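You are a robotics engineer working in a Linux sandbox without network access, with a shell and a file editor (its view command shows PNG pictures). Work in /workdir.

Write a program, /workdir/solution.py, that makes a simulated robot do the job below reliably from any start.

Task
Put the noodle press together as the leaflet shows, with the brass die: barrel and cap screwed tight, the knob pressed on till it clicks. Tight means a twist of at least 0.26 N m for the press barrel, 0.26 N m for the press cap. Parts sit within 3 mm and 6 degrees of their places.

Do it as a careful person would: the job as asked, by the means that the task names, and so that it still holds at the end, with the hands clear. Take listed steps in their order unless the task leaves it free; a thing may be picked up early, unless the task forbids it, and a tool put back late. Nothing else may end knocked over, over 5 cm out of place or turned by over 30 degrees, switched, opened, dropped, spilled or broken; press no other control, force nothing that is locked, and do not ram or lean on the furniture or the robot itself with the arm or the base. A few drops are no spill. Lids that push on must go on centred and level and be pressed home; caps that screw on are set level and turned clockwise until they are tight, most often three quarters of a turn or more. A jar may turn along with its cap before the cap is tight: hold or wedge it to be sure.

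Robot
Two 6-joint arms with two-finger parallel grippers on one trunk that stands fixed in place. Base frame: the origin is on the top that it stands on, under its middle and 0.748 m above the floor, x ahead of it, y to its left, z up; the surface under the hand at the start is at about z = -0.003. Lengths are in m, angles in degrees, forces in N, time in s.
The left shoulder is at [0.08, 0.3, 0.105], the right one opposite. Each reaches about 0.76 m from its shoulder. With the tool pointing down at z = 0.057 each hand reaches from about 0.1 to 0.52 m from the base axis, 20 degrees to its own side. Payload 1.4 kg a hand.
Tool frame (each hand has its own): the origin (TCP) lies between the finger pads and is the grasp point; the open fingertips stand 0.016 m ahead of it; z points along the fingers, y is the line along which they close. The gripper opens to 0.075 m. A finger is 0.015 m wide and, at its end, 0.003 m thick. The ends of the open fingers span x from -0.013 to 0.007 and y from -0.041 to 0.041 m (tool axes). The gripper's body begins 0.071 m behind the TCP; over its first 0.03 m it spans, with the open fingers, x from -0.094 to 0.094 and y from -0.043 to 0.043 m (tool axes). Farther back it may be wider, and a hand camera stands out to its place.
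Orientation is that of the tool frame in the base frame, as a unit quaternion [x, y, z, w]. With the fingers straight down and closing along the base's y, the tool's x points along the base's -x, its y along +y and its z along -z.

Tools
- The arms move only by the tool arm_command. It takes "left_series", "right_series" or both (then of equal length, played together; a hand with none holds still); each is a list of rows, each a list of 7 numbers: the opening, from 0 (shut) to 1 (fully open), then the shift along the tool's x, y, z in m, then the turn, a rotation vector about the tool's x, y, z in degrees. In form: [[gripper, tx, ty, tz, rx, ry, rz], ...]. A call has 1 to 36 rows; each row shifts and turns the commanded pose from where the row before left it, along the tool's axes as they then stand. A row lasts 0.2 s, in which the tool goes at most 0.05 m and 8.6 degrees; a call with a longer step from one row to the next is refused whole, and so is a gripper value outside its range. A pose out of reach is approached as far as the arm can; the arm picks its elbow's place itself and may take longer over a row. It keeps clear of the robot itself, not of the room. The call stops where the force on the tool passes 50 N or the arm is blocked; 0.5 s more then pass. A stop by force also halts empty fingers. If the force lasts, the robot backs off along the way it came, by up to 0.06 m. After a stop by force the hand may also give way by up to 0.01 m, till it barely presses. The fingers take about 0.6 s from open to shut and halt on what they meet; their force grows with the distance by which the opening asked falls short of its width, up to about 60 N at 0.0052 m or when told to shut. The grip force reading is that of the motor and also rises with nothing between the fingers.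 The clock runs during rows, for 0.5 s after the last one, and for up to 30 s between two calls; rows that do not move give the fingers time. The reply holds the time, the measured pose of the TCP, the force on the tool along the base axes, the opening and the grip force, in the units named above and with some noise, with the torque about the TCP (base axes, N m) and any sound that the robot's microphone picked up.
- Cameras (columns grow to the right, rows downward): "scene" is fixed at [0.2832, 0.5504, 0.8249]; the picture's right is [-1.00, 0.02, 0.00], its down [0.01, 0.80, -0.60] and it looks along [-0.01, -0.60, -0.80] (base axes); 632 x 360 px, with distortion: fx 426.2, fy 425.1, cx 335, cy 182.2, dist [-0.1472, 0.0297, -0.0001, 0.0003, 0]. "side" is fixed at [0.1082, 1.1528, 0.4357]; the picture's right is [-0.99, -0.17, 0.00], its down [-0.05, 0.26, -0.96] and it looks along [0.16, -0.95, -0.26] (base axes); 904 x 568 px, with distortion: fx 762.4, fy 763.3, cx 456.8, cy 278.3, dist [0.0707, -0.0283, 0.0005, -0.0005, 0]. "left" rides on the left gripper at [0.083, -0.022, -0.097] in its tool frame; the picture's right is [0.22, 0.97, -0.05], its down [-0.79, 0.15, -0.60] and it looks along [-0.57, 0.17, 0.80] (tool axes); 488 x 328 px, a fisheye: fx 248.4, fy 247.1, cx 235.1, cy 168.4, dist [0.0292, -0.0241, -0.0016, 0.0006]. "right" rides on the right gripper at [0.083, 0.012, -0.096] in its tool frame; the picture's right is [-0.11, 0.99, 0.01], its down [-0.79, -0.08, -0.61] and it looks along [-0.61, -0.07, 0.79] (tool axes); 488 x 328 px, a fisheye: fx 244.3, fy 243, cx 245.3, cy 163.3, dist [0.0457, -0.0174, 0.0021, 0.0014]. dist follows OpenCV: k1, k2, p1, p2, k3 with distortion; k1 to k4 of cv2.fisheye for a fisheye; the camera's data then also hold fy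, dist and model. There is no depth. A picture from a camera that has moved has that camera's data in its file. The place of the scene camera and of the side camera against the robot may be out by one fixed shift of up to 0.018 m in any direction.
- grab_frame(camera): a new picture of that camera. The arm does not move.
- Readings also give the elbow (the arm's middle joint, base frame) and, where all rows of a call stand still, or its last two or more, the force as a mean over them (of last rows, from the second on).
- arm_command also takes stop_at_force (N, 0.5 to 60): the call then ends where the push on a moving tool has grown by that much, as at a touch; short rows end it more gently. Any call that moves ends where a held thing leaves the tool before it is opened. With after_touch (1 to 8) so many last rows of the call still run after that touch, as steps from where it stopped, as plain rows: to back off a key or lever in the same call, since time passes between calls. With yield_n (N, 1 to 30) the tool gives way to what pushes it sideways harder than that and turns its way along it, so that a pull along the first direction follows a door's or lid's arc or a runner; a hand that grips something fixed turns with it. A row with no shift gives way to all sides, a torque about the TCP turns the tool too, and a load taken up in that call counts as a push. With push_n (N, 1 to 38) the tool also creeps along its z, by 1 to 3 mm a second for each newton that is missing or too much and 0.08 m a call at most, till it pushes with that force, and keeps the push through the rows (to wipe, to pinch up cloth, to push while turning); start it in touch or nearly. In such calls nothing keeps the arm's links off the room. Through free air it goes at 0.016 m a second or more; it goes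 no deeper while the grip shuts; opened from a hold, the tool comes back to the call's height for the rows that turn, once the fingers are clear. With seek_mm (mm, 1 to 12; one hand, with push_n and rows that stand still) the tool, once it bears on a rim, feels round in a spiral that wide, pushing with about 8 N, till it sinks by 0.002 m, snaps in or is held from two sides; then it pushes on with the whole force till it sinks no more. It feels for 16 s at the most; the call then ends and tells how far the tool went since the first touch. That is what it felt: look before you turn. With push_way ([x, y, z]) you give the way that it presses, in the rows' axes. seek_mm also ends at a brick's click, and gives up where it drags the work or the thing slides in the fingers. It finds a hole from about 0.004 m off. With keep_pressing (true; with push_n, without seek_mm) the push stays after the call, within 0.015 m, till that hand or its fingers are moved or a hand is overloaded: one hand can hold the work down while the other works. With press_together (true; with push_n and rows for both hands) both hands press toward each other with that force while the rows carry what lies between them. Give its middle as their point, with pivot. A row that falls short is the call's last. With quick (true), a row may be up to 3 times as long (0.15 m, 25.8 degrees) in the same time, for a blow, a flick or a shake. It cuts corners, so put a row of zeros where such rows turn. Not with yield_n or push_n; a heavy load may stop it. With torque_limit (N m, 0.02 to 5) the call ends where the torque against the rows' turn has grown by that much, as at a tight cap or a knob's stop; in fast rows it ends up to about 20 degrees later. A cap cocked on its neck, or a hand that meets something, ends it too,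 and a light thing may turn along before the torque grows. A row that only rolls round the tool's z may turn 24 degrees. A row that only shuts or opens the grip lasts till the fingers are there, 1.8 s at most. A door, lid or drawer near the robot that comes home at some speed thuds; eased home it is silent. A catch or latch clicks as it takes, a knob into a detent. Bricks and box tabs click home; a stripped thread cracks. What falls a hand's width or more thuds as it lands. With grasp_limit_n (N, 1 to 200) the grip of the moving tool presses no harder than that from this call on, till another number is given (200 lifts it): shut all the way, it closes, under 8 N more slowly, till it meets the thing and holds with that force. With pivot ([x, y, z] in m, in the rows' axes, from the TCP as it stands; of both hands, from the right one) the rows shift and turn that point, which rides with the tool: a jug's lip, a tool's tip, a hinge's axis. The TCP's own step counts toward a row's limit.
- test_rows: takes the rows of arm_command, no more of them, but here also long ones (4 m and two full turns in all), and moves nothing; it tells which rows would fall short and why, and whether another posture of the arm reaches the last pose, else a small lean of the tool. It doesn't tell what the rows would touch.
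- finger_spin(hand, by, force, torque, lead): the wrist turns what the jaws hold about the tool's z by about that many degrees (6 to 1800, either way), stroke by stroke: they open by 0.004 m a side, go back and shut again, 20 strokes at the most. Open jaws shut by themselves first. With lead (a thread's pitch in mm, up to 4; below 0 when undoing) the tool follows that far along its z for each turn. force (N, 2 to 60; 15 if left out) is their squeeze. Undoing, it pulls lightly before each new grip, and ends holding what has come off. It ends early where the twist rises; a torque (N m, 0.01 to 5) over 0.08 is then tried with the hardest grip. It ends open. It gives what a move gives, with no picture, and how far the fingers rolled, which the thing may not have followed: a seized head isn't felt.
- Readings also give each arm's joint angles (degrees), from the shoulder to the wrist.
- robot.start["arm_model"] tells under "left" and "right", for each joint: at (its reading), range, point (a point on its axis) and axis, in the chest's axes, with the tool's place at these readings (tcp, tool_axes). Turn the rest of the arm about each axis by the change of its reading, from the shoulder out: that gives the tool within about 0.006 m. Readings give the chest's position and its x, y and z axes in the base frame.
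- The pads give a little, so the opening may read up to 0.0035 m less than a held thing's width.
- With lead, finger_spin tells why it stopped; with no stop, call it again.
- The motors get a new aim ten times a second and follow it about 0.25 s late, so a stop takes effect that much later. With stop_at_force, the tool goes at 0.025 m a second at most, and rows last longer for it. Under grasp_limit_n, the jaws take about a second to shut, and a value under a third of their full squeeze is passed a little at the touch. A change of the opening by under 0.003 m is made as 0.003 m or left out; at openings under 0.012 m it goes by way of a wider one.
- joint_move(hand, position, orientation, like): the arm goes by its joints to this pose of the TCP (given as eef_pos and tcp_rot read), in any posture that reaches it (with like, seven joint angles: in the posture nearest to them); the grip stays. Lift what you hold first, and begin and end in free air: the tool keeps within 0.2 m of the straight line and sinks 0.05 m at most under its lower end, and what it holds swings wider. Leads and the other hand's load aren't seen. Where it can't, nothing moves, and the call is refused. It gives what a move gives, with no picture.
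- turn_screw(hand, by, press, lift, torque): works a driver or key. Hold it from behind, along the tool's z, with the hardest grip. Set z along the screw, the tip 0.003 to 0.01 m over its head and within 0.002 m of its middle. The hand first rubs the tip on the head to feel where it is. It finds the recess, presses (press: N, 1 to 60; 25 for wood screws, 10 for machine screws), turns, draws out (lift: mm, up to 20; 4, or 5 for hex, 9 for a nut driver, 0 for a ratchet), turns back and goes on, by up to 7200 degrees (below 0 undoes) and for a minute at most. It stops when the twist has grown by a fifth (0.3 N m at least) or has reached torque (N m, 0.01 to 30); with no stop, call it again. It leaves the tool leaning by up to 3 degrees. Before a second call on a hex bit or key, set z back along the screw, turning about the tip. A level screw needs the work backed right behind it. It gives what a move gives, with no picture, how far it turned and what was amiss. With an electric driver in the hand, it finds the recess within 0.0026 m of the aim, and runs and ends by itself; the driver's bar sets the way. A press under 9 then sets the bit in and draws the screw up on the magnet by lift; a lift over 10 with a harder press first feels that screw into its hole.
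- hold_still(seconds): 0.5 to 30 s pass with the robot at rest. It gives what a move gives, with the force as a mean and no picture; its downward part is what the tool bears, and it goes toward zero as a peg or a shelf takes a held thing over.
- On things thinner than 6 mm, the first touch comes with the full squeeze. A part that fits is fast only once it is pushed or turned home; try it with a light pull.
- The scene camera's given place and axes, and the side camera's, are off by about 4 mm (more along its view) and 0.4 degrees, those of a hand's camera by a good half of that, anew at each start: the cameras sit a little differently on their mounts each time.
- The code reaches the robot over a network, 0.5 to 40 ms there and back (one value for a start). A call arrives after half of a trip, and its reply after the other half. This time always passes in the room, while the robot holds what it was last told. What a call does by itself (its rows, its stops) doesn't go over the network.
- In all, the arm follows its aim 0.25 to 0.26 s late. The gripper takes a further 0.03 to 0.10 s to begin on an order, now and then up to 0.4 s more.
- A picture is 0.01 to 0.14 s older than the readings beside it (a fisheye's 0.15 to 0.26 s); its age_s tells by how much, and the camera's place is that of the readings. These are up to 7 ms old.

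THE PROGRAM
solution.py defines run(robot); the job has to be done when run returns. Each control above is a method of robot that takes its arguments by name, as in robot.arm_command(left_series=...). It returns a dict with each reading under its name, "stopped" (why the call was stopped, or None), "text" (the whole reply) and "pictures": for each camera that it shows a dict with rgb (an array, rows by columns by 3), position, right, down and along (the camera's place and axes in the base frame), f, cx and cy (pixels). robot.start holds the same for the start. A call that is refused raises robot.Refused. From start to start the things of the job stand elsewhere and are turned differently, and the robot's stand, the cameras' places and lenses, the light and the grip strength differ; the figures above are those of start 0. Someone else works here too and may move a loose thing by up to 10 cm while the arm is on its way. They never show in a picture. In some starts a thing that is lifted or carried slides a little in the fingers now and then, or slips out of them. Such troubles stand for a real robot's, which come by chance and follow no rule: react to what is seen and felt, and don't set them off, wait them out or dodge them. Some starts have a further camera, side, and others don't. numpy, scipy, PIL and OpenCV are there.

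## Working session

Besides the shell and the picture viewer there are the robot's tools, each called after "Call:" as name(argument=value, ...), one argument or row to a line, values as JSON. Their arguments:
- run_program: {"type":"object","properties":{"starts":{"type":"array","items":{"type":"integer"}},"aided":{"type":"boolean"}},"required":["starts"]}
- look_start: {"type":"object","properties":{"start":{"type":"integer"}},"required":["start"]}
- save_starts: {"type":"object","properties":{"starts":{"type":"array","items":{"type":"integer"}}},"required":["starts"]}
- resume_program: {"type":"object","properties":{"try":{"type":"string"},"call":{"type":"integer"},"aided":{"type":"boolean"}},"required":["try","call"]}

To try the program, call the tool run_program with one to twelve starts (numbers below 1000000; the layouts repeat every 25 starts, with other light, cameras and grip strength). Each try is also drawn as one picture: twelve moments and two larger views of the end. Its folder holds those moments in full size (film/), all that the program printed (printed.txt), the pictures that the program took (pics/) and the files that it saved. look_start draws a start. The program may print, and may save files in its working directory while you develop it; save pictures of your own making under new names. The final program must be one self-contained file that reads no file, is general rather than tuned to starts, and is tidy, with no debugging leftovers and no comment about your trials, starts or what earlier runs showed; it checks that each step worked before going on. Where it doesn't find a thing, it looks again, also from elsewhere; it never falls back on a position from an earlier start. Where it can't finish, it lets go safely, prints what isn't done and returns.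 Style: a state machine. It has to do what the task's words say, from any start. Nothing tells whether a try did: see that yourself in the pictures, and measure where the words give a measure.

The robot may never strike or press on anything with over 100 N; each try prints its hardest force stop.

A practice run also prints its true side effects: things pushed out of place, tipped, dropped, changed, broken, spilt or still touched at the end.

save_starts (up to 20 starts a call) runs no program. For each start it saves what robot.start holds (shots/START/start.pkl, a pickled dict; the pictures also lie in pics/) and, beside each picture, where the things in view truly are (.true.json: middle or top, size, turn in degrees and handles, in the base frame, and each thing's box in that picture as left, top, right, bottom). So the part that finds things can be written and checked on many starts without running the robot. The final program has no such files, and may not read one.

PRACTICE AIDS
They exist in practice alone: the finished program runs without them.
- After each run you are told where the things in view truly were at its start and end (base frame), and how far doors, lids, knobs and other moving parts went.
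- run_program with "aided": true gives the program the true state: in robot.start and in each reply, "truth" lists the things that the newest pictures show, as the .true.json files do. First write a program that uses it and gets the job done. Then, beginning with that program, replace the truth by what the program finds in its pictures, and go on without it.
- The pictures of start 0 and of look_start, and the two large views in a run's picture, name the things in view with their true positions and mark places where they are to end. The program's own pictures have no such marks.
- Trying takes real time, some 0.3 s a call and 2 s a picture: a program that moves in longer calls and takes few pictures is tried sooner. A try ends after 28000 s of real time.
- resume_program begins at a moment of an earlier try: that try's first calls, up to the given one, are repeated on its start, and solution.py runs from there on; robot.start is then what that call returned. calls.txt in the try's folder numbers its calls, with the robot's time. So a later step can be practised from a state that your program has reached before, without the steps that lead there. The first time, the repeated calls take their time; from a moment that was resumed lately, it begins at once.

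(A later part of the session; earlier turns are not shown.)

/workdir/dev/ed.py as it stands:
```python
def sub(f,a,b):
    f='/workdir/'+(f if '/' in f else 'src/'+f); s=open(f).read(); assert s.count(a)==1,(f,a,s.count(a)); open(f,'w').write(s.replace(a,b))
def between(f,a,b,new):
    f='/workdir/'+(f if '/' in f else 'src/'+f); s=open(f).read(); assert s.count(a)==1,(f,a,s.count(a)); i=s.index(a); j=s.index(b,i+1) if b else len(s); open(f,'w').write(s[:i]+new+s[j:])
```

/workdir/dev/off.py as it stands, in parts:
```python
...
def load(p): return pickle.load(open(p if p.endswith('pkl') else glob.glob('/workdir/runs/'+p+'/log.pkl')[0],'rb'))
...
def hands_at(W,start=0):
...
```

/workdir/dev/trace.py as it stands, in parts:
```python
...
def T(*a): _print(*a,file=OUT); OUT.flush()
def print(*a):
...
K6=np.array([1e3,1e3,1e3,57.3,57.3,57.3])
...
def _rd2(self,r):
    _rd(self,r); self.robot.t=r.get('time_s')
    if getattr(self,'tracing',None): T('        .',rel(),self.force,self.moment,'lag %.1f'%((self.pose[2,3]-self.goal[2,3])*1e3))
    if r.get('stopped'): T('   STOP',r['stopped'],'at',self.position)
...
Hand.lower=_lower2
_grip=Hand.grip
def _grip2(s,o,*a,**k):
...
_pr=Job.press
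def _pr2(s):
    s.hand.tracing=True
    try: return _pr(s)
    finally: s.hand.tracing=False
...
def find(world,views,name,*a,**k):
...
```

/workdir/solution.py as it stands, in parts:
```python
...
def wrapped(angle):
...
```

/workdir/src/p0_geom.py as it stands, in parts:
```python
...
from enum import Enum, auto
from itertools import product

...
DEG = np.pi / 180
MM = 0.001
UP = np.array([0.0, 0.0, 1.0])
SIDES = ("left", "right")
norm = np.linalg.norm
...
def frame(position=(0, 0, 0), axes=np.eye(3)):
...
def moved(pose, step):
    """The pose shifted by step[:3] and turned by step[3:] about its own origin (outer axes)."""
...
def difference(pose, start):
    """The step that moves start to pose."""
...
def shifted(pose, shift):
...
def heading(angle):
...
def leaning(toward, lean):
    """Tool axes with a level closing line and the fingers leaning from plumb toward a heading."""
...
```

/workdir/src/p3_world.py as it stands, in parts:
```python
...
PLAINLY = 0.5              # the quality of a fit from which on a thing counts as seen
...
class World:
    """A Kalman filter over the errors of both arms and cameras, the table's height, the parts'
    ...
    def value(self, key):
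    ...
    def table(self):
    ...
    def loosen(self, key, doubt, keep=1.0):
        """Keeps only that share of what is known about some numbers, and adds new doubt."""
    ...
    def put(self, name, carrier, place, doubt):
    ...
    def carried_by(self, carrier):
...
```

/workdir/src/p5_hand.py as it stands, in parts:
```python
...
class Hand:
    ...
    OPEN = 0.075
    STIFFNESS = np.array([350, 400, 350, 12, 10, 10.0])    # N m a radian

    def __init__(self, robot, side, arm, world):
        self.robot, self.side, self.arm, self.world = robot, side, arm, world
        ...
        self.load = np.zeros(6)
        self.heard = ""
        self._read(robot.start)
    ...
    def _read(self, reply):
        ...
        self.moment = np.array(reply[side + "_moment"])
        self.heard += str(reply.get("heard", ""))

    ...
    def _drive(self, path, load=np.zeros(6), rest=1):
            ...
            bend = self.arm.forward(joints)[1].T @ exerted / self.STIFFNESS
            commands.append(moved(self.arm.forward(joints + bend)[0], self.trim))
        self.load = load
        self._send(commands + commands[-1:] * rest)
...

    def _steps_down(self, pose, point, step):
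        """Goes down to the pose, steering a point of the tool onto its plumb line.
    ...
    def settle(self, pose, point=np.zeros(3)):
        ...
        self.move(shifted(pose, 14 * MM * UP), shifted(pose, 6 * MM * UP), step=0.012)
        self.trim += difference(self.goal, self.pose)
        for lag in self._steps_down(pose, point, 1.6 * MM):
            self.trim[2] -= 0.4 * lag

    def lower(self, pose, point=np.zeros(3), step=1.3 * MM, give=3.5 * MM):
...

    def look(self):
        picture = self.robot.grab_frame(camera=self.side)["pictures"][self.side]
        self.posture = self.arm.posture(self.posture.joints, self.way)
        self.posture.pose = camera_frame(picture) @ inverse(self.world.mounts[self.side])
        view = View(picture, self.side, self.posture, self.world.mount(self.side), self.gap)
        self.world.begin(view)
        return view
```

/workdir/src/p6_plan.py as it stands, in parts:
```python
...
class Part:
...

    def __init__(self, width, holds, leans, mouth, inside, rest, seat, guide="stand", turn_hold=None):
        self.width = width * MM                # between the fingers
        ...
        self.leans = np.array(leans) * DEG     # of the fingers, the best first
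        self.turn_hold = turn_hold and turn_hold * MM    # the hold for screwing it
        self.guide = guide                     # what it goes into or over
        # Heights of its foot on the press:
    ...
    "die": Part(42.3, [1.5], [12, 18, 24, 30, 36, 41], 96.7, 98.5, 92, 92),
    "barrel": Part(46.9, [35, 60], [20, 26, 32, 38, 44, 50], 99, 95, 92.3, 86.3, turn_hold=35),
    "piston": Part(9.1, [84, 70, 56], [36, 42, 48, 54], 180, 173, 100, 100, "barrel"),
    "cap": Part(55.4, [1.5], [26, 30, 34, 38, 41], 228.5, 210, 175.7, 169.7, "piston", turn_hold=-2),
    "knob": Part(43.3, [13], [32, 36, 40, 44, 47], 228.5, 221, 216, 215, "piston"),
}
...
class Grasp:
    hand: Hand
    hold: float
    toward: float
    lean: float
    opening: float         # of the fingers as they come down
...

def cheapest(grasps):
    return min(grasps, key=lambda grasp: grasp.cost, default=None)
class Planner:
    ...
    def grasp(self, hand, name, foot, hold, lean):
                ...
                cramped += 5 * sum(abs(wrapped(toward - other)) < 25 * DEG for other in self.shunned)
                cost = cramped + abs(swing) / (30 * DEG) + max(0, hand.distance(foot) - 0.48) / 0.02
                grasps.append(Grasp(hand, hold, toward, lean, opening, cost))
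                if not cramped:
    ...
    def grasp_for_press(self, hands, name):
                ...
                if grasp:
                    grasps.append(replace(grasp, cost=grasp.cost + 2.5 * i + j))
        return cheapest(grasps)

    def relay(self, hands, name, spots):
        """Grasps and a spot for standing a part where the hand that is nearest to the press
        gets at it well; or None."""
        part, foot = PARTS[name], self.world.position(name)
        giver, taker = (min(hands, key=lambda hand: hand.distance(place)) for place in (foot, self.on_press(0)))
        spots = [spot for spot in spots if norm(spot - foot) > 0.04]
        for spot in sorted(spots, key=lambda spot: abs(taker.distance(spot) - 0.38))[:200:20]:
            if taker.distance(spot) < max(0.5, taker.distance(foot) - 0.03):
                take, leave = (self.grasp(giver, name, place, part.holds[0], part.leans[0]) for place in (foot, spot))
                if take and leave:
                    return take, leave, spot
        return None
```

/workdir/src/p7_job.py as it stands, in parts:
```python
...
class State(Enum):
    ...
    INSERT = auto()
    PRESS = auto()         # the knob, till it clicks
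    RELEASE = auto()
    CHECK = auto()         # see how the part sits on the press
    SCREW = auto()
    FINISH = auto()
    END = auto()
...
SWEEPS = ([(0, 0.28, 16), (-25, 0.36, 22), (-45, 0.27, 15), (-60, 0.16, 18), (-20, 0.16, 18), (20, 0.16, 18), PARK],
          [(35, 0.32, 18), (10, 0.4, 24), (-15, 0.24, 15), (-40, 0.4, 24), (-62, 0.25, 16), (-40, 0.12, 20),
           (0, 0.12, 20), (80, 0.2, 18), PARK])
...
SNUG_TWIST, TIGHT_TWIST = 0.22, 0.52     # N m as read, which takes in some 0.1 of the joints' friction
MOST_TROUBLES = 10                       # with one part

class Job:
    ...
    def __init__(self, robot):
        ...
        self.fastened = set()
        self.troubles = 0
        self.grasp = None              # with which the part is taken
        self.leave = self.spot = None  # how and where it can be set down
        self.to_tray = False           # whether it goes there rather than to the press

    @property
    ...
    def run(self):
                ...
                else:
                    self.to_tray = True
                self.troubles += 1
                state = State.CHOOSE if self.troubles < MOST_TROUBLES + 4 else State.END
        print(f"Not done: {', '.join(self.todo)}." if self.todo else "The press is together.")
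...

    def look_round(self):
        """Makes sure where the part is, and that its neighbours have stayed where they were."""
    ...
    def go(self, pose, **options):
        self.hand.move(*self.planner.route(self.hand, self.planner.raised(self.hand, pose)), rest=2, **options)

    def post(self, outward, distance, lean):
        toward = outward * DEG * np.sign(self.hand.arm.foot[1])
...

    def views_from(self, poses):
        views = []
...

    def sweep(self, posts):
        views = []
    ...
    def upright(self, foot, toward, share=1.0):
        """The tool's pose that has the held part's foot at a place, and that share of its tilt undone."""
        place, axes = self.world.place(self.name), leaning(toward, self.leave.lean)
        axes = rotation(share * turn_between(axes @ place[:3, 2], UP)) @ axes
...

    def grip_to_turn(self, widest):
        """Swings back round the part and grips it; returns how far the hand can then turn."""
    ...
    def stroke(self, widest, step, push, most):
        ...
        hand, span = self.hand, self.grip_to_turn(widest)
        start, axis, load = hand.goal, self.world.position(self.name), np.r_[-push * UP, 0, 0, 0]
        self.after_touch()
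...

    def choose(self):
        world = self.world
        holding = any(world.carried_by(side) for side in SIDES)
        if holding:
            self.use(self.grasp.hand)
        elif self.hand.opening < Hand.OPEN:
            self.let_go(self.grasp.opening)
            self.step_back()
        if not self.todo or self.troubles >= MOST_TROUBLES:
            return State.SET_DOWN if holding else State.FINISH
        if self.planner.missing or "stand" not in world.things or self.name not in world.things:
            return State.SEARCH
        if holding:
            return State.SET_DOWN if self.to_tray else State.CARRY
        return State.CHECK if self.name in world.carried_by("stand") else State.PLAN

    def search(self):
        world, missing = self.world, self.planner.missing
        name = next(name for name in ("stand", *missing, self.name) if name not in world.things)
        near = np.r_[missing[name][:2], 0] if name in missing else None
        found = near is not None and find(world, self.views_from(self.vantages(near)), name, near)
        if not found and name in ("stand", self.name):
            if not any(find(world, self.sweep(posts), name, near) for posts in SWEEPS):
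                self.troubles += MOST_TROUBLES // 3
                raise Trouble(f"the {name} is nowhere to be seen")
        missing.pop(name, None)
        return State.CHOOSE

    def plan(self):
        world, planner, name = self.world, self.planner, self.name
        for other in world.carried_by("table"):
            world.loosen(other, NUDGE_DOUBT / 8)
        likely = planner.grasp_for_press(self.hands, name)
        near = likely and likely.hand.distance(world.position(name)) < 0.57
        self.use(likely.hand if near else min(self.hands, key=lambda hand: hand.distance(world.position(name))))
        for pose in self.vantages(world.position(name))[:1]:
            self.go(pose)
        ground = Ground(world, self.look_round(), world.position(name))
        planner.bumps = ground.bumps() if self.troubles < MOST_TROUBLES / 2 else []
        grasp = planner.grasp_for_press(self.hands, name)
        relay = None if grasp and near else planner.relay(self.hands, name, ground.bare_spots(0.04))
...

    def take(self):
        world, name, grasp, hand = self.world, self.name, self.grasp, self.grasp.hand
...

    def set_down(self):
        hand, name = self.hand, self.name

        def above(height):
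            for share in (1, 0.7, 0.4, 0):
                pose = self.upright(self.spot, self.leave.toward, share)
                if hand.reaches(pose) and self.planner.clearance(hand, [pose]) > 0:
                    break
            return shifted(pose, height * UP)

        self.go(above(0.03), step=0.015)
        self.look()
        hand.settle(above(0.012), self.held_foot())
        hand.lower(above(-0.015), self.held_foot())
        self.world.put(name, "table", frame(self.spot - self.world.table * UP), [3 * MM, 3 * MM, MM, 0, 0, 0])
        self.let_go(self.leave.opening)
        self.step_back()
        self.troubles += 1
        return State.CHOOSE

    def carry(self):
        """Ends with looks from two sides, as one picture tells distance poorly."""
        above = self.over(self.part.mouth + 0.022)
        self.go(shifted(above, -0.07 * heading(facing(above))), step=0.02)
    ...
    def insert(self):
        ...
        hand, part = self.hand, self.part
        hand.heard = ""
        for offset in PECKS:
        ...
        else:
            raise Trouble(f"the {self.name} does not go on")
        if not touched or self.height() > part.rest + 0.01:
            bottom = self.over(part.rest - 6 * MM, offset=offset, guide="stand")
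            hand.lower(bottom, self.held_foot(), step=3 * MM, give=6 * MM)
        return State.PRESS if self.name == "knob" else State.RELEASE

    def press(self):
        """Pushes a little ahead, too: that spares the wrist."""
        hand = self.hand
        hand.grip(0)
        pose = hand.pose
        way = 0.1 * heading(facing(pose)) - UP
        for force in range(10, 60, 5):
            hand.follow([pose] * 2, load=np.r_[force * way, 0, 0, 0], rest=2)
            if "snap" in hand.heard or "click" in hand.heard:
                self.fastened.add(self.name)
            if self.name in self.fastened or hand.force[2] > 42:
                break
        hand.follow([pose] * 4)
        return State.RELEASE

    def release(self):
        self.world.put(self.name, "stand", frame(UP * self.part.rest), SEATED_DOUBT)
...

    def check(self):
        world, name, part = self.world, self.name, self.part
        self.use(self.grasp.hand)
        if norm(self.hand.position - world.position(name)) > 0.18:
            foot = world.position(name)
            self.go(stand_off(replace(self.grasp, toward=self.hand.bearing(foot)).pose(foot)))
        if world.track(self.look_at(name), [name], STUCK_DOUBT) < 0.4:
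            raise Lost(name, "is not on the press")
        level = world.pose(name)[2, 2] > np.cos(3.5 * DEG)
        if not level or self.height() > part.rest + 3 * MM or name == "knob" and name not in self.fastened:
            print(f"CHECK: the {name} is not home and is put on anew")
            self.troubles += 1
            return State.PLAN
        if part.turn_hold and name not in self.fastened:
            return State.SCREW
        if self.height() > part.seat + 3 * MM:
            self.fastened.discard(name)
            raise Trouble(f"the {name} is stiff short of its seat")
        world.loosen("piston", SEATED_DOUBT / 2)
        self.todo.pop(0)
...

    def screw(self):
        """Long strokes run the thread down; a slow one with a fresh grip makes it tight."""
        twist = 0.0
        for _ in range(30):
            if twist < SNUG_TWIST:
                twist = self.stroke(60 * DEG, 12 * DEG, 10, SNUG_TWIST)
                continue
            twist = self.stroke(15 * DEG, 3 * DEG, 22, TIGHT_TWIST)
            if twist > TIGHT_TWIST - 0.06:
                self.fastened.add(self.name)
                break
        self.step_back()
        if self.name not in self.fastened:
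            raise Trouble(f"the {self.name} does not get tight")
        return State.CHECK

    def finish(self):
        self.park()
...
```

```bash
cd /workdir && cat > /tmp/e.py <<'E'
import sys; sys.path.insert(0,'/workdir/dev')
from ed import *
H='p5_hand.py'; P='p6_plan.py'; J='p7_job.py'
sub(H,'''10, 10.0])    # N m a radian
''','''10, 10.0])    # N m a radian
    MOST_BEND = 25 * DEG                                    # of a joint; with more, the arm counts as blocked
''')
sub(H,'''            commands.append(moved(self.arm.forward(joints + bend)[0], self.trim))
''','''            room = np.where(bend > 0, self.arm.high - joints, joints - self.arm.low) - 2 * DEG
            bend /= max(1, *np.abs(bend) / np.clip(room, 0.1 * DEG, self.MOST_BEND))
            commands.append(moved(self.arm.forward(joints + bend)[0], self.trim))
''')
sub(H,'''    def _steps_down(self''','''    def catch_up(self):
        """In free air: makes up for it if the tool has come to rest far from its goal."""
        miss = difference(self.goal, self.pose)
        if norm(miss[:3]) > 10 * MM or norm(miss[3:]) > 3 * DEG:
            self.trim += miss
            self.follow([self.goal], rest=2)

    def _steps_down(self''')
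sub(H,'''        self.trim += difference(self.goal, self.pose)
        for lag in self._steps_down(pose, point, 1.6 * MM):
            self.trim[2] -= 0.4 * lag
''','''        miss = difference(self.goal, self.pose)
        if miss[2] < -12 * MM:
            raise Trouble(f"something holds up the {self.side} hand")
        self.trim += miss
        for lag in self._steps_down(pose, point, 1.6 * MM):
            self.trim[2] -= np.clip(0.4 * lag, -0.7 * MM, 0.7 * MM)
''')
# planner
sub(P,'''    hand: Hand
    hold: float
''','''    hand: Hand
    foot: np.ndarray       # of the part, as planned
    hold: float
''')
sub(P,'Grasp(hand, hold, toward','Grasp(hand, foot, hold, toward')
sub(P,'''                    grasps.append(replace(grasp, cost=grasp.cost + 2.5 * i + j))''','''                    grasps.append(replace(grasp, cost=grasp.cost + 2.5 * i + j + stretch(hand, self.on_press(0))))''')
sub(P,'max(0, hand.distance(foot) - 0.48) / 0.02','stretch(hand, foot)')
sub(P,'''def cheapest(grasps):''','''def stretch(hand, place):
    """The cost of working far out."""
    return max(0, hand.distance(place) - 0.48) / 0.02


def cheapest(grasps):''')
between(P,'    def relay(self',None,'''    def relay(self, hands, name, spots):
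        """Grasps for taking a part and for leaving it on one of the spots, where the hand that is
        nearest to the press gets at it well; or None."""
        hold, foot = PARTS[name].holds[0], self.world.position(name)
        giver, taker = (min(hands, key=lambda hand: hand.distance(place)) for place in (foot, self.on_press(0)))
        spots = [spot for spot in spots
                 if norm(spot - foot) > 0.04 and taker.distance(spot) < max(0.5, taker.distance(foot) - 0.03)]
        spots.sort(key=lambda spot: abs(taker.distance(spot) - 0.38))
        for lean in np.array([20, 8, 32]) * DEG:
            take = self.grasp(giver, name, foot, hold, lean)
            for spot in spots[:200:20] if take else []:
                leave = self.grasp(giver, name, spot, hold, lean)
                if leave:
                    return take, leave
        return None


''')
# job
sub(J,'''        self.leave = self.spot = None  # how and where it can be set down
        self.to_tray = False           # whether it goes there rather than to the press
''','''        self.leave = None              # with which it can be set down
        self.onward = None             # the state that deals with it while it is held
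''')
sub(J,'''                else:
                    self.to_tray = True
''','''                elif self.onward is State.CARRY:
                    self.onward = State.SET_DOWN
''')
between(J,'    def look(self):','    def look_round','''    def look(self):
        """A picture, with the fingers or what they hold fitted to it."""
        world, view = self.world, self.hand.look()
        if self.hand.gap > 0.072:
            world.fit(view, ["fingers"])
        for name in world.carried_by(self.hand.side):
            slides = np.outer([0.012, 0.024, 0.036], -UP @ self.hand.pose[:3, :3])
            seen = world.track(view, [name], SLIDE_DOUBT, slides) >= PLAINLY
            slid = norm(world.value(name)[:3]) > 0.01 or norm(world.value(name)[3:]) > 12 * DEG
            if self.onward is State.CARRY and (slid or not seen):
                raise Trouble(f"the {name} has slid in the fingers")
        return view

    def look_at(self, name):
        """Makes sure where a thing is.  The press is fitted as a whole, or else without its newest part."""
        view, choices = self.look(), [[name]]
        press = ["stand"] + self.world.carried_by("stand")
        if name in press:
            choices = [press, [other for other in press if other != self.name]]
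        if all(self.world.track(view, names, NUDGE_DOUBT) < PLAINLY for names in choices):
            raise Lost(choices[0][0])
        return view

''')
sub(J,'''self.planner.raised(self.hand, pose)), rest=2, **options)
''','''self.planner.raised(self.hand, pose)), rest=2, **options)
        self.hand.catch_up()
''')
sub(J,'leaning(toward, self.leave.lean)','leaning(toward, self.grasp.lean)')
between(J,'    def choose(self):','    def take(self):','''    def choose(self):
        world = self.world
        holding = any(world.carried_by(side) for side in SIDES)
        if holding:
            self.use(self.grasp.hand)
            if self.onward is not State.CARRY:
                return self.onward
        elif self.hand.opening < Hand.OPEN:
            self.let_go(self.grasp.opening)
            self.step_back()
        if not self.todo or self.troubles >= MOST_TROUBLES:
            return State.SET_DOWN if holding else State.FINISH
        if self.planner.missing or "stand" not in world.things or self.name not in world.things:
            return State.SEARCH
        if holding:
            return State.CARRY
        return State.CHECK if self.name in world.carried_by("stand") else State.PLAN

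    def search(self):
        """Looks where the thing was, then round the other things, then all over the table."""
        world, missing = self.world, self.planner.missing
        name = next(name for name in ("stand", *missing, self.name) if name not in world.things)
        near = np.r_[missing[name][:2], 0] if name in missing else None
        found = near is not None and find(world, self.views_of(near), name, near)
        if not found and name in ("stand", self.name):
            views = chain(map(self.sweep, SWEEPS), map(self.views_of, map(world.position, world.carried_by("table"))))
            if not any(find(world, some, name, near) for some in views):
                self.troubles += MOST_TROUBLES // 2
                raise Trouble(f"the {name} is nowhere to be seen")
        missing.pop(name, None)
        return State.CHOOSE

    def plan(self):
        """A part that is awkward to take to the press is first set down at a better place."""
        world, planner, name = self.world, self.planner, self.name
        for other in world.carried_by("table"):
            world.loosen(other, NUDGE_DOUBT / 8)
        likely = planner.grasp_for_press(self.hands, name)
        self.use(likely.hand if likely and likely.cost < RELAY_COST else self.nearest(world.position(name)))
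        for pose in self.vantages(world.position(name))[:1]:
            self.go(pose)
        ground = Ground(world, self.look_round(), world.position(name))
        planner.bumps = ground.bumps() if self.troubles < MOST_TROUBLES / 2 else []
        grasp = planner.grasp_for_press(self.hands, name)
        relay = planner.relay(self.hands, name, ground.bare_spots(0.04))
        if relay and (not grasp or relay[0].cost + RELAY_COST * (1 + self.troubles / 3) < grasp.cost):
            self.grasp, self.leave, self.onward = *relay, State.SET_DOWN
        elif grasp:
            self.grasp, self.onward = grasp, State.CARRY
            self.leave = grasp if name in world.carried_by("table") else self.leave
        else:
            raise Trouble(f"no hand gets at the {name}")
        return State.TAKE

''')
sub(J,'"""Looks where the thing was, then round the other things, then all over the table."""','"""Looks where the thing was, then all over the table, then round each of the other things."""')
sub(J,'''    def sweep(self, posts):''','''    def views_of(self, place):
        if self.hand.distance(place) > 0.55:
            self.use(self.nearest(place))
        return self.views_from(self.vantages(place))

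    def sweep(self, posts):''')
sub(J,'''    def views_from(self, poses):''','''    def nearest(self, place):
        return min(self.hands, key=lambda hand: hand.distance(place))

    def views_from(self, poses):''')
sub(J,'''MOST_TROUBLES = 10 ''','''RELAY_COST = 4.5
MOST_TROUBLES = 10 ''')
sub('p0_geom.py','from itertools import product','from itertools import chain, product')
between(J,'    def set_down(self):','    def carry(self):','''    def set_down(self):
        """The last part of the way is by touch, as the part may hang lower than it seems."""
        hand, name, spot = self.hand, self.name, self.leave.foot

        def above(height):
            for share in (1, 0.7, 0.4, 0):
                pose = self.upright(spot, self.leave.toward, share)
                if hand.reaches(pose) and self.planner.clearance(hand, [pose]) > 0:
                    break
            return shifted(pose, height * UP)

        if norm(difference(above(0.025), hand.pose) * np.repeat([1, 0.2], 3)) > 0.04:
            self.go(above(0.05), step=0.015)
            self.look()
            hand.settle(above(0.03), self.held_foot())
        hand.lower(above(-0.01), self.held_foot(), step=2 * MM)
        self.world.put(name, "table", frame(spot - self.world.table * UP), [3 * MM, 3 * MM, 0.3 * MM, 0, 0, 0])
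        self.let_go(self.leave.opening)
        self.step_back()
        self.troubles += 0.5
        return State.CHOOSE

''')
sub(J,'''            raise Trouble(f"the {self.name} does not go on")
''','''            raise Trouble(f"the {self.name} does not go on")
        self.onward = State.RELEASE
''')
between(J,'    def press(self):','    def release(self):','''    def press(self):
        """Pushes a little ahead, too: that spares the wrist."""
        hand = self.hand
        hand.grip(0)
        pose = hand.pose
        way = 0.1 * heading(facing(pose)) - UP
        for force in range(10, 65, 5):
            hand.follow([pose] * 2, load=np.r_[force * way, 0, 0, 0], rest=2)
            if hand.clicked or hand.force[2] > 42:
                break
        hand.follow([pose] * 4)
        return State.RELEASE

''')
sub(J,'hand.heard = ""','hand.clicked = False')
sub(H,'self.heard = ""','self.clicked = False')
sub(H,'self.heard += str(reply.get("heard", ""))','self.clicked |= any(sound in str(reply.get("heard")) for sound in ("click", "snap"))')
between(J,'    def check(self):','            print(f"CHECK','''    def check(self):
        """What looks amiss is looked at from two more sides before it counts."""
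        world, name, part, hand = self.world, self.name, self.part, self.grasp.hand
        self.use(hand)
        before, foot = world.saved(), world.position(name)
        for swing in np.array([0, 30, -30]) * DEG:
            world.restore(before)
            if swing or norm(hand.position - foot) > 0.18:
                self.go(stand_off(replace(self.grasp, toward=hand.bearing(foot) + swing).pose(foot)))
            seen = world.track(self.look_at(name), [name], STUCK_DOUBT) > 0.4
            home = world.pose(name)[2, 2] > np.cos(3.5 * DEG) and self.height() < part.rest + 3 * MM
            if seen and home:
                break
        if not seen:
            raise Lost(name, "is not on the press")
        if not home or name == "knob" and not hand.clicked:
''')
between(J,'    def screw(self):','        self.step_back()\n        if self.name not in self.fastened','''    def screw(self):
        """Long strokes run the thread down; a slow one with a fresh grip makes it tight.
        If the stand turns along before that, the next stroke pushes harder."""
        twist, push = 0.0, 28
        for _ in range(24):
            if twist < SNUG_TWIST:
                twist = self.stroke(60 * DEG, 12 * DEG, 12, SNUG_TWIST)
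                continue
            twist = self.stroke(15 * DEG, 3 * DEG, push, TIGHT_TWIST)
            if twist > TIGHT_TWIST - 0.06:
                self.fastened.add(self.name)
                break
            push = min(push + 6, 40)
''')
sub('dev/trace.py','_grip=Hand.grip','''_cu=Hand.catch_up
def _cu2(s):
    m=difference(s.goal,s.pose); T('   gomiss %.1f %.1f'%(norm(m[:3])*1e3,norm(m[3:])/DEG)); _cu(s)
Hand.catch_up=_cu2
_se=Hand.settle
def _se2(s,*a):
    t=s.trim.copy(); _se(s,*a); T('   settle',((s.trim-t)*K6).round(1),(s.trim*K6).round(1))
Hand.settle=_se2
_grip=Hand.grip''')
E
python3 /tmp/e.py && ./build.sh dev/log.py dev/trace.py; cd dev; cat > t9.py <<'E'
from off import *
W=World({}); H=hands_at(W)[0]
def cap(r,lean,z,hold):
    pose=holding_pose(H.arm.foot+r*heading(0)+z*UP,hold*MM,15*DEG,lean*DEG)
    q=H.arm.solve(pose)
    if q is None: return -1
    b=H.arm.forward(q)[1].T@np.r_[-UP,0,0,0]/H.STIFFNESS
    return int(min(25*DEG,H.arm.high[3]-q[3]-2*DEG)/b[3])
for z,hold in ((.086,35),(.17,-2)):
  for r in (0.22,0.26,0.3,0.35,0.4,0.43,0.48,0.52):
    print(z,r,[cap(r,l,z,hold) for l in (14,20,26,32,38,44)])
E
python3 t9.py
```

```text
0.086 0.22 [253, 121, 83, 61, 49, 41]
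0.086 0.26 [277, 133, 83, 61, 48, 41]
0.086 0.3 [281, 133, 82, 60, 48, 40]
0.086 0.35 [259, 132, 82, 60, 48, 40]
0.086 0.4 [199, 123, 82, 60, 48, 40]
0.086 0.43 [136, 106, 82, 60, 48, 40]
0.086 0.48 [-1, 54, 77, 60, 48, 40]
0.086 0.52 [-1, -1, 38, 60, 48, 40]
0.17 0.22 [106, 65, 56, 53, 49, 42]
0.17 0.26 [127, 78, 67, 61, 49, 41]
0.17 0.3 [129, 83, 73, 60, 48, 41]
0.17 0.35 [100, 79, 75, 60, 48, 40]
0.17 0.4 [21, 61, 69, 60, 48, 40]
0.17 0.43 [-1, 39, 60, 60, 48, 40]
0.17 0.48 [-1, -1, 31, 56, 48, 40]
0.17 0.52 [-1, -1, -1, 31, 48, 40]
```

```bash
cd /workdir && cat > /tmp/e.py <<'E'
import sys; sys.path.insert(0,'/workdir/dev')
from ed import *
H='p5_hand.py'; P='p6_plan.py'; J='p7_job.py'
sub(P,'guide="stand", turn_hold=None):','guide="stand", firm_hold=None):')
sub(P,'''        self.turn_hold = turn_hold and turn_hold * MM    # the hold for screwing it
''','''        self.firm_hold = firm_hold and firm_hold * MM    # the hold for fastening it, if it is fastened
''')
sub(P,'turn_hold=35','firm_hold=35'); sub(P,'turn_hold=-2','firm_hold=-2')
sub(P,'216, 215, "piston")','216, 215, "piston", firm_hold=13)')
sub(P,'''    def relay(self''','''    def grasp_on_press(self, hand, name):
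        """The grasp with which a hand works on a part that is on the press."""
        part, foot = PARTS[name], self.world.position(name)
        lean = next((lean for lean in part.leans if self.delivers(hand, name, part.holds[0], lean)), part.leans[-1])
        return Grasp(hand, foot, part.firm_hold or part.holds[0], hand.bearing(foot), lean, Hand.OPEN, 0.0)

    def relay(self''')
between(J,'    def grip_to_turn(self','        start, axis, load = hand.goal','''    def around(self, swing, lift=0.0):
        """The tool round the part on the press, swung about its axis."""
        foot = self.world.position(self.name)
        return replace(self.grasp, toward=self.hand.bearing(foot) + swing).pose(foot + lift * UP)

    def grip_on_press(self, swing, force):
        now = wrapped(facing(self.hand.pose) - facing(self.around(0)))
        self.hand.move(*[self.around(angle, 0.012) for angle in np.linspace(now, swing, 8)], rest=2)
        self.look_at(self.name)
        self.hand.settle(self.around(swing))
        self.close(force)

    def stroke(self, widest, step, push, most):
        """Swings back, grips the part and turns it clockwise, at most till the twist is that much;
        returns the twist.  The push holds the stand fast on the table."""
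        hand = self.hand
        swings = [swing for swing in np.arange(-widest, widest + DEG, 5 * DEG)
                  if all(hand.reaches(self.around(swing, lift), 5 * DEG) for lift in (0, 0.016))]
        if len(swings) < 4:
            raise Trouble(f"the hand has no room to turn the {self.name}")
        self.grip_on_press(swings[-1], 35 + push)
        span = swings[-1] - swings[0]
''')
sub(J,'''        hand.clicked = False
''','')
sub(J,'''        return State.PRESS if self.name == "knob" else State.RELEASE''','''        return State.RELEASE''')
between(J,'    def press(self):','    def release(self):','')
between(J,'    def check(self):','        world.loosen("piston", SEATED_DOUBT / 2)','''    def check(self):
        """What looks amiss is looked at from two more sides before it counts."""
        world, name, part = self.world, self.name, self.part
        self.use(self.nearest(world.position(name)))
        self.grasp = self.planner.grasp_on_press(self.hand, name)
        before = world.saved()
        for swing in np.array([0, 30, -30]) * DEG:
            world.restore(before)
            if swing or norm(self.hand.position - world.position(name)) > 0.18:
                self.go(stand_off(self.around(swing)))
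            seen = world.track(self.look_at(name), [name], STUCK_DOUBT) > 0.4
            resting = world.pose(name)[2, 2] > np.cos(3.5 * DEG) and self.height() < part.rest + 3 * MM
            if seen and resting:
                break
        if name == "knob" and any(hand.clicked for hand in self.hands):
            self.fastened.add(name)
        if name not in self.fastened:
            if not seen:
                raise Lost(name, "is not on the press")
            if not resting:
                print(f"CHECK: the {name} sits askew and is put on anew")
                self.troubles += 1
                return State.PLAN
            if part.firm_hold:
                return State.PRESS if name == "knob" else State.SCREW
        elif self.height() > part.seat + 3 * MM:
            self.fastened.remove(name)
            raise Trouble(f"the {name} is fast short of its seat")
''')
sub(J,'''        self.troubles = 0
        return State.CHOOSE
''','''        self.troubles = 0
        for hand in self.hands:
            hand.clicked = False
        return State.CHOOSE
''')
sub(J,'''    def finish(self):''','''    def press(self):
        """Pushes a little ahead, too: that spares the wrist."""
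        hand = self.hand
        self.grip_on_press(0, 60)
        self.after_touch()
        pose, way = hand.pose, 0.1 * heading(facing(hand.pose)) - UP
        for force in range(10, 65, 5):
            hand.follow([pose] * 2, load=np.r_[force * way, 0, 0, 0], rest=2)
            if hand.clicked or hand.force[2] > 42:
                break
        hand.follow([pose] * 4)
        self.let_go(Hand.OPEN)
        self.step_back()
        if not hand.clicked:
            self.troubles += 2
            raise Trouble("the knob does not click")
        return State.CHECK

    def finish(self):''')
sub(J,'''    PRESS = auto()         # the knob, till it clicks
''','')
sub(J,'''    SCREW = auto()
''','''    SCREW = auto()         # the barrel or the cap, till it is tight
    PRESS = auto()         # the knob, till it clicks
''')
between(J,'          [(35, 0.32, 18)','PECKS =','''          [(-15, 0.24, 15), (-40, 0.4, 24), (-62, 0.25, 16), (-40, 0.12, 20), (0, 0.12, 20), (80, 0.2, 18), PARK])
''')
sub('dev/trace.py','''    s.hand.tracing=True
    try: return _pr(s)''','''    s.hand.tracing='load'
    try: return _pr(s)''')
sub('dev/trace.py',"if getattr(self,'tracing',None):","if getattr(self,'tracing',None) and (self.tracing!='load' or self.load.any()):")
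E
python3 /tmp/e.py && ./build.sh dev/log.py dev/trace.py; python3 -m pyflakes solution.py 2>/dev/null | head
```

```text
(no output)
```

Call:
run_program(
  starts=[1,2,3,4,11,12,24,41,44,48],
  aided=true,
)

```text
start 1: the program ran to its end; ended at 1070 s after 926 calls; force stops 0; side effects: none; picture: runs/023_start1/film.png
truly, at the start (base frame, m): press stand middle [0.278, 0.363, 0.044], turned -136.0 degrees; brass die middle [0.102, 0.607, 0.003], turned -102.0 degrees; press piston middle [0.34, 0.071, 0.065], turned -12.0 degrees; press barrel middle [0.23, 0.653, 0.046], turned -175.0 degrees; press cap middle [0.265, 0.075, 0.009], turned 155.0 degrees; wooden knob middle [0.182, 0.109, 0.018], turned -172.0 degrees; noodle press leaflet middle [0.511, 0.393, 0.127], turned -81.0 degrees; blue tray middle [0.267, 0.041, 0.001], turned -90.0 degrees
truly, at the end (base frame, m): press stand middle [0.271, 0.37, 0.044], turned -144.0 degrees; brass die middle [0.272, 0.37, 0.093], turned -161.0 degrees; press piston middle [0.271, 0.369, 0.163], turned 34.0 degrees; press barrel middle [0.271, 0.37, 0.131], turned 31.0 degrees; press cap middle [0.271, 0.37, 0.179], turned 141.0 degrees; wooden knob middle [0.271, 0.369, 0.234], turned -127.0 degrees; blue tray middle [0.171, 0.678, 0.001], turned -84.0 degrees; star die middle [0.097, 0.711, 0.003], turned -174.0 degrees; noodle press leaflet middle [0.511, 0.393, 0.127], turned -81.0 degrees
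TAKE: the die is not where it was
CARRY: the cap has slipped out of the fingers
The press is together.

start 2: the program ran to its end; ended at 977 s after 822 calls; force stops 0; side effects: none; picture: runs/023_start2/film.png
truly, at the start (base frame, m): press stand middle [0.354, -0.299, 0.046], turned 145.0 degrees; brass die middle [0.211, 0.011, 0.007], turned -149.0 degrees; press piston middle [0.326, -0.514, 0.066], turned -89.0 degrees; press barrel middle [0.336, 0.014, 0.048], turned 92.0 degrees; press cap middle [0.194, -0.445, 0.013], turned 54.0 degrees; wooden knob middle [0.209, -0.624, 0.021], turned 153.0 degrees; blue tray middle [0.254, -0.543, 0.005], turned -98.0 degrees; star die middle [0.247, 0.126, 0.007], turned 165.0 degrees; blue tray middle [0.305, 0.069, 0.005], turned -105.0 degrees; noodle press leaflet middle [0.561, -0.333, 0.132], turned -99.0 degrees
truly, at the end (base frame, m): press stand middle [0.353, -0.299, 0.046], turned 144.0 degrees; brass die middle [0.353, -0.3, 0.092], turned 144.0 degrees; press piston middle [0.354, -0.299, 0.159], turned -48.0 degrees; press barrel middle [0.353, -0.299, 0.128], turned 102.0 degrees; press cap middle [0.353, -0.299, 0.174], turned 150.0 degrees; wooden knob middle [0.354, -0.299, 0.226], turned -141.0 degrees; blue tray middle [0.254, -0.543, 0.005], turned -98.0 degrees; star die middle [0.247, 0.126, 0.007], turned 165.0 degrees; noodle press leaflet middle [0.561, -0.333, 0.132], turned -99.0 degrees
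TAKE: the cap is not where it was
The press is together.

start 3: the program ran to its end; ended at 1039 s after 881 calls; force stops 0; side effects: none; picture: runs/023_start3/film.png
truly, at the start (base frame, m): press stand middle [0.364, 0.054, 0.048], turned -44.0 degrees; brass die middle [0.253, 0.327, 0.006], turned 132.0 degrees; press piston middle [0.371, -0.205, 0.069], turned 10.0 degrees; press barrel middle [0.387, 0.372, 0.05], turned -115.0 degrees; press cap middle [0.208, -0.157, 0.013], turned 145.0 degrees; wooden knob middle [0.232, -0.274, 0.022], turned -125.0 degrees; blue tray middle [0.307, -0.249, 0.004], turned -89.0 degrees; blue tray middle [0.34, 0.405, 0.004], turned -101.0 degrees; star die middle [0.279, 0.458, 0.006], turned 169.0 degrees; noodle press leaflet middle [0.638, 0.023, 0.131], turned -92.0 degrees
truly, at the end (base frame, m): press stand middle [0.364, 0.055, 0.048], turned -45.0 degrees; brass die middle [0.363, 0.055, 0.097], turned 53.0 degrees; press piston middle [0.364, 0.054, 0.167], turned 41.0 degrees; press barrel middle [0.364, 0.055, 0.135], turned -89.0 degrees; press cap middle [0.364, 0.055, 0.184], turned -100.0 degrees; wooden knob middle [0.364, 0.054, 0.239], turned -26.0 degrees; star die middle [0.279, 0.458, 0.006], turned 169.0 degrees; blue tray middle [0.34, 0.405, 0.004], turned -101.0 degrees; blue tray middle [0.307, -0.249, 0.004], turned -89.0 degrees
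set down knob
The press is together.

start 4: the program ran to its end; ended at 1039 s after 885 calls; force stops 0; side effects: none; picture: runs/023_start4/film.png
truly, at the start (base frame, m): press stand middle [0.394, 0.096, 0.041], turned 3.0 degrees; brass die middle [0.223, 0.334, 0.001], turned -108.0 degrees; press piston middle [0.433, -0.076, 0.061], turned -137.0 degrees; press barrel middle [0.328, 0.389, 0.043], turned 3.0 degrees; press cap middle [0.302, -0.085, 0.007], turned 107.0 degrees; wooden knob middle [0.346, -0.252, 0.016], turned -94.0 degrees; blue tray middle [0.389, -0.161, -0.001], turned -80.0 degrees; blue tray middle [0.277, 0.436, -0.001], turned -82.0 degrees; noodle press leaflet middle [0.605, 0.176, 0.125], turned -80.0 degrees; star die middle [0.202, 0.465, 0.001], turned -172.0 degrees
truly, at the end (base frame, m): press stand middle [0.395, 0.096, 0.041], turned 0.0 degrees; brass die middle [0.396, 0.096, 0.089], turned -95.0 degrees; press piston middle [0.395, 0.097, 0.157], turned -123.0 degrees; press barrel middle [0.395, 0.096, 0.126], turned -40.0 degrees; press cap middle [0.395, 0.096, 0.172], turned 143.0 degrees; wooden knob middle [0.395, 0.097, 0.226], turned -95.0 degrees; star die middle [0.202, 0.465, 0.001], turned -172.0 degrees; blue tray middle [0.277, 0.436, -0.001], turned -82.0 degrees; blue tray middle [0.39, -0.161, -0.001], turned -80.0 degrees
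set down knob
The press is together.

start 11: the program ran to its end; ended at 971 s after 797 calls; force stops 0; side effects: none; picture: runs/023_start11/film.png
truly, at the start (base frame, m): press stand middle [0.344, 0.086, 0.041], turned 159.0 degrees; brass die middle [0.245, 0.308, 0.0], turned -123.0 degrees; press piston middle [0.402, -0.126, 0.061], turned -40.0 degrees; press barrel middle [0.364, 0.31, 0.043], turned 21.0 degrees; press cap middle [0.299, -0.182, 0.006], turned 150.0 degrees; wooden knob middle [0.301, -0.284, 0.015], turned 25.0 degrees; blue tray middle [0.311, 0.365, -0.002], turned -85.0 degrees; blue tray middle [0.332, -0.198, -0.002], turned -88.0 degrees; star die middle [0.238, 0.399, 0.0], turned -175.0 degrees; noodle press leaflet middle [0.602, 0.091, 0.124], turned -90.0 degrees
truly, at the end (base frame, m): press stand middle [0.344, 0.085, 0.041], turned 159.0 degrees; brass die middle [0.344, 0.086, 0.088], turned 168.0 degrees; press piston middle [0.344, 0.086, 0.157], turned -13.0 degrees; press barrel middle [0.344, 0.085, 0.126], turned 110.0 degrees; press cap middle [0.344, 0.085, 0.173], turned -50.0 degrees; wooden knob middle [0.344, 0.086, 0.228], turned 105.0 degrees; star die middle [0.238, 0.399, 0.0], turned -175.0 degrees; blue tray middle [0.311, 0.365, -0.002], turned -85.0 degrees; blue tray middle [0.332, -0.198, -0.002], turned -88.0 degrees
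The press is together.

start 12: the program ran to its end; ended at 1100 s after 952 calls; force stops 0; side effects: none; picture: runs/023_start12/film.png
truly, at the start (base frame, m): press stand middle [0.458, 0.22, 0.042], turned 78.0 degrees; brass die middle [0.388, 0.551, 0.002], turned -94.0 degrees; press piston middle [0.409, -0.029, 0.062], turned 103.0 degrees; press barrel middle [0.514, 0.543, 0.044], turned 136.0 degrees; press cap middle [0.334, 0.055, 0.008], turned -13.0 degrees; wooden knob middle [0.239, -0.029, 0.017], turned -74.0 degrees; star die middle [0.403, 0.633, 0.002], turned 167.0 degrees; blue tray middle [0.331, -0.053, 0.0], turned -102.0 degrees; blue tray middle [0.462, 0.578, 0.0], turned -103.0 degrees
truly, at the end (base frame, m): press stand middle [0.458, 0.22, 0.042], turned 78.0 degrees; press piston middle [0.458, 0.22, 0.158], turned 137.0 degrees; press barrel middle [0.458, 0.22, 0.127], turned -128.0 degrees; press cap middle [0.458, 0.22, 0.173], turned -148.0 degrees; wooden knob middle [0.458, 0.22, 0.227], turned -27.0 degrees; star die middle [0.403, 0.633, 0.002], turned 167.0 degrees; blue tray middle [0.462, 0.578, 0.0], turned -103.0 degrees
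The press is together.

start 24: the program ran to its end; ended at 927 s after 775 calls; force stops 0; side effects: none; picture: runs/023_start24/film.png
truly, at the start (base frame, m): press stand middle [0.382, 0.099, 0.039], turned -123.0 degrees; brass die middle [0.286, 0.34, -0.001], turned 26.0 degrees; press piston middle [0.406, -0.158, 0.059], turned -173.0 degrees; press barrel middle [0.384, 0.386, 0.041], turned -73.0 degrees; press cap middle [0.319, -0.196, 0.005], turned 38.0 degrees; wooden knob middle [0.224, -0.3, 0.014], turned 5.0 degrees; blue tray middle [0.329, -0.229, -0.003], turned -83.0 degrees; blue tray middle [0.328, 0.435, -0.003], turned -76.0 degrees; star die middle [0.25, 0.458, -0.001], turned -166.0 degrees; noodle press leaflet middle [0.615, 0.079, 0.124], turned -91.0 degrees
truly, at the end (base frame, m): press stand middle [0.382, 0.099, 0.039], turned -123.0 degrees; brass die middle [0.382, 0.098, 0.086], turned -47.0 degrees; press piston middle [0.382, 0.099, 0.154], turned -145.0 degrees; press barrel middle [0.382, 0.099, 0.123], turned -99.0 degrees; press cap middle [0.382, 0.099, 0.169], turned 75.0 degrees; wooden knob middle [0.224, -0.3, 0.014], turned 5.0 degrees; star die middle [0.25, 0.458, -0.001], turned -166.0 degrees; blue tray middle [0.328, 0.435, -0.003], turned -76.0 degrees; blue tray middle [0.329, -0.229, -0.003], turned -83.0 degrees
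PLAN: the right hand cannot reach its goal
PLAN: the right hand cannot reach its goal
PLAN: the right hand cannot reach its goal
PLAN: the right hand cannot reach its goal
PLAN: the right hand cannot reach its goal
PLAN: the right hand cannot reach its goal
PLAN: the right hand cannot reach its goal
PLAN: the right hand cannot reach its goal
PLAN: the right hand cannot reach its goal
PLAN: the right hand cannot reach its goal
Not done: knob.

start 41: the program ran to its end; ended at 1170 s after 1002 calls; force stops 0; side effects: none; picture: runs/023_start41/film.png
truly, at the start (base frame, m): press stand middle [0.401, 0.049, 0.049], turned -106.0 degrees; brass die middle [0.311, 0.341, 0.008], turned 103.0 degrees; press piston middle [0.383, -0.176, 0.07], turned -106.0 degrees; press barrel middle [0.435, 0.311, 0.051], turned 74.0 degrees; press cap middle [0.251, -0.149, 0.014], turned -38.0 degrees; wooden knob middle [0.201, -0.296, 0.023], turned -37.0 degrees; blue tray middle [0.389, 0.383, 0.006], turned -98.0 degrees; blue tray middle [0.316, -0.255, 0.006], turned -92.0 degrees; star die middle [0.325, 0.432, 0.008], turned 172.0 degrees; noodle press leaflet middle [0.64, 0.013, 0.132], turned -95.0 degrees
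truly, at the end (base frame, m): press stand middle [0.4, 0.047, 0.049], turned -108.0 degrees; brass die middle [0.4, 0.048, 0.098], turned 40.0 degrees; press piston middle [0.4, 0.048, 0.168], turned -81.0 degrees; press barrel middle [0.4, 0.047, 0.136], turned -40.0 degrees; press cap middle [0.4, 0.047, 0.185], turned -59.0 degrees; wooden knob middle [0.4, 0.048, 0.24], turned -85.0 degrees; star die middle [0.325, 0.432, 0.008], turned 172.0 degrees; blue tray middle [0.389, 0.383, 0.006], turned -98.0 degrees; blue tray middle [0.316, -0.255, 0.006], turned -92.0 degrees
set down knob
The press is together.

start 44: the program ran to its end; ended at 1065 s after 880 calls; force stops 0; side effects: none; picture: runs/023_start44/film.png
truly, at the start (base frame, m): press stand middle [0.471, 0.202, 0.041], turned -117.0 degrees; brass die middle [0.561, 0.458, 0.001], turned 36.0 degrees; press piston middle [0.325, -0.014, 0.06], turned -177.0 degrees; press barrel middle [0.666, 0.419, 0.043], turned 170.0 degrees; press cap middle [0.207, 0.039, 0.007], turned -109.0 degrees; wooden knob middle [0.16, -0.056, 0.016], turned -27.0 degrees; blue tray middle [0.257, -0.039, -0.001], turned -125.0 degrees; noodle press leaflet middle [0.66, 0.046, 0.126], turned -126.0 degrees; star die middle [0.596, 0.564, 0.001], turned 152.0 degrees
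truly, at the end (base frame, m): press stand middle [0.471, 0.202, 0.041], turned -118.0 degrees; brass die middle [0.472, 0.202, 0.088], turned 3.0 degrees; press piston middle [0.471, 0.203, 0.155], turned -145.0 degrees; press barrel middle [0.471, 0.202, 0.124], turned 108.0 degrees; press cap middle [0.471, 0.202, 0.17], turned -101.0 degrees; wooden knob middle [0.471, 0.203, 0.224], turned 49.0 degrees
The press is together.

start 48: the program ran to its end; ended at 931 s after 796 calls; force stops 0; side effects: none; picture: runs/023_start48/film.png
truly, at the start (base frame, m): press stand middle [0.44, 0.25, 0.043], turned 130.0 degrees; brass die middle [0.357, 0.495, 0.003], turned 67.0 degrees; press piston middle [0.398, 0.002, 0.063], turned -84.0 degrees; press barrel middle [0.503, 0.477, 0.045], turned 77.0 degrees; press cap middle [0.324, 0.039, 0.009], turned 133.0 degrees; wooden knob middle [0.19, 0.021, 0.018], turned -36.0 degrees; star die middle [0.385, 0.593, 0.003], turned 166.0 degrees; blue tray middle [0.323, -0.074, 0.001], turned -96.0 degrees; blue tray middle [0.444, 0.538, 0.001], turned -104.0 degrees
truly, at the end (base frame, m): press stand middle [0.441, 0.25, 0.043], turned 130.0 degrees; brass die middle [0.442, 0.25, 0.09], turned 27.0 degrees; press piston middle [0.441, 0.25, 0.158], turned -51.0 degrees; press barrel middle [0.441, 0.25, 0.127], turned 159.0 degrees; press cap middle [0.441, 0.25, 0.173], turned -19.0 degrees; wooden knob middle [0.441, 0.25, 0.227], turned 51.0 degrees; star die middle [0.385, 0.593, 0.003], turned 166.0 degrees; blue tray middle [0.444, 0.538, 0.001], turned -104.0 degrees
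The press is together.
```

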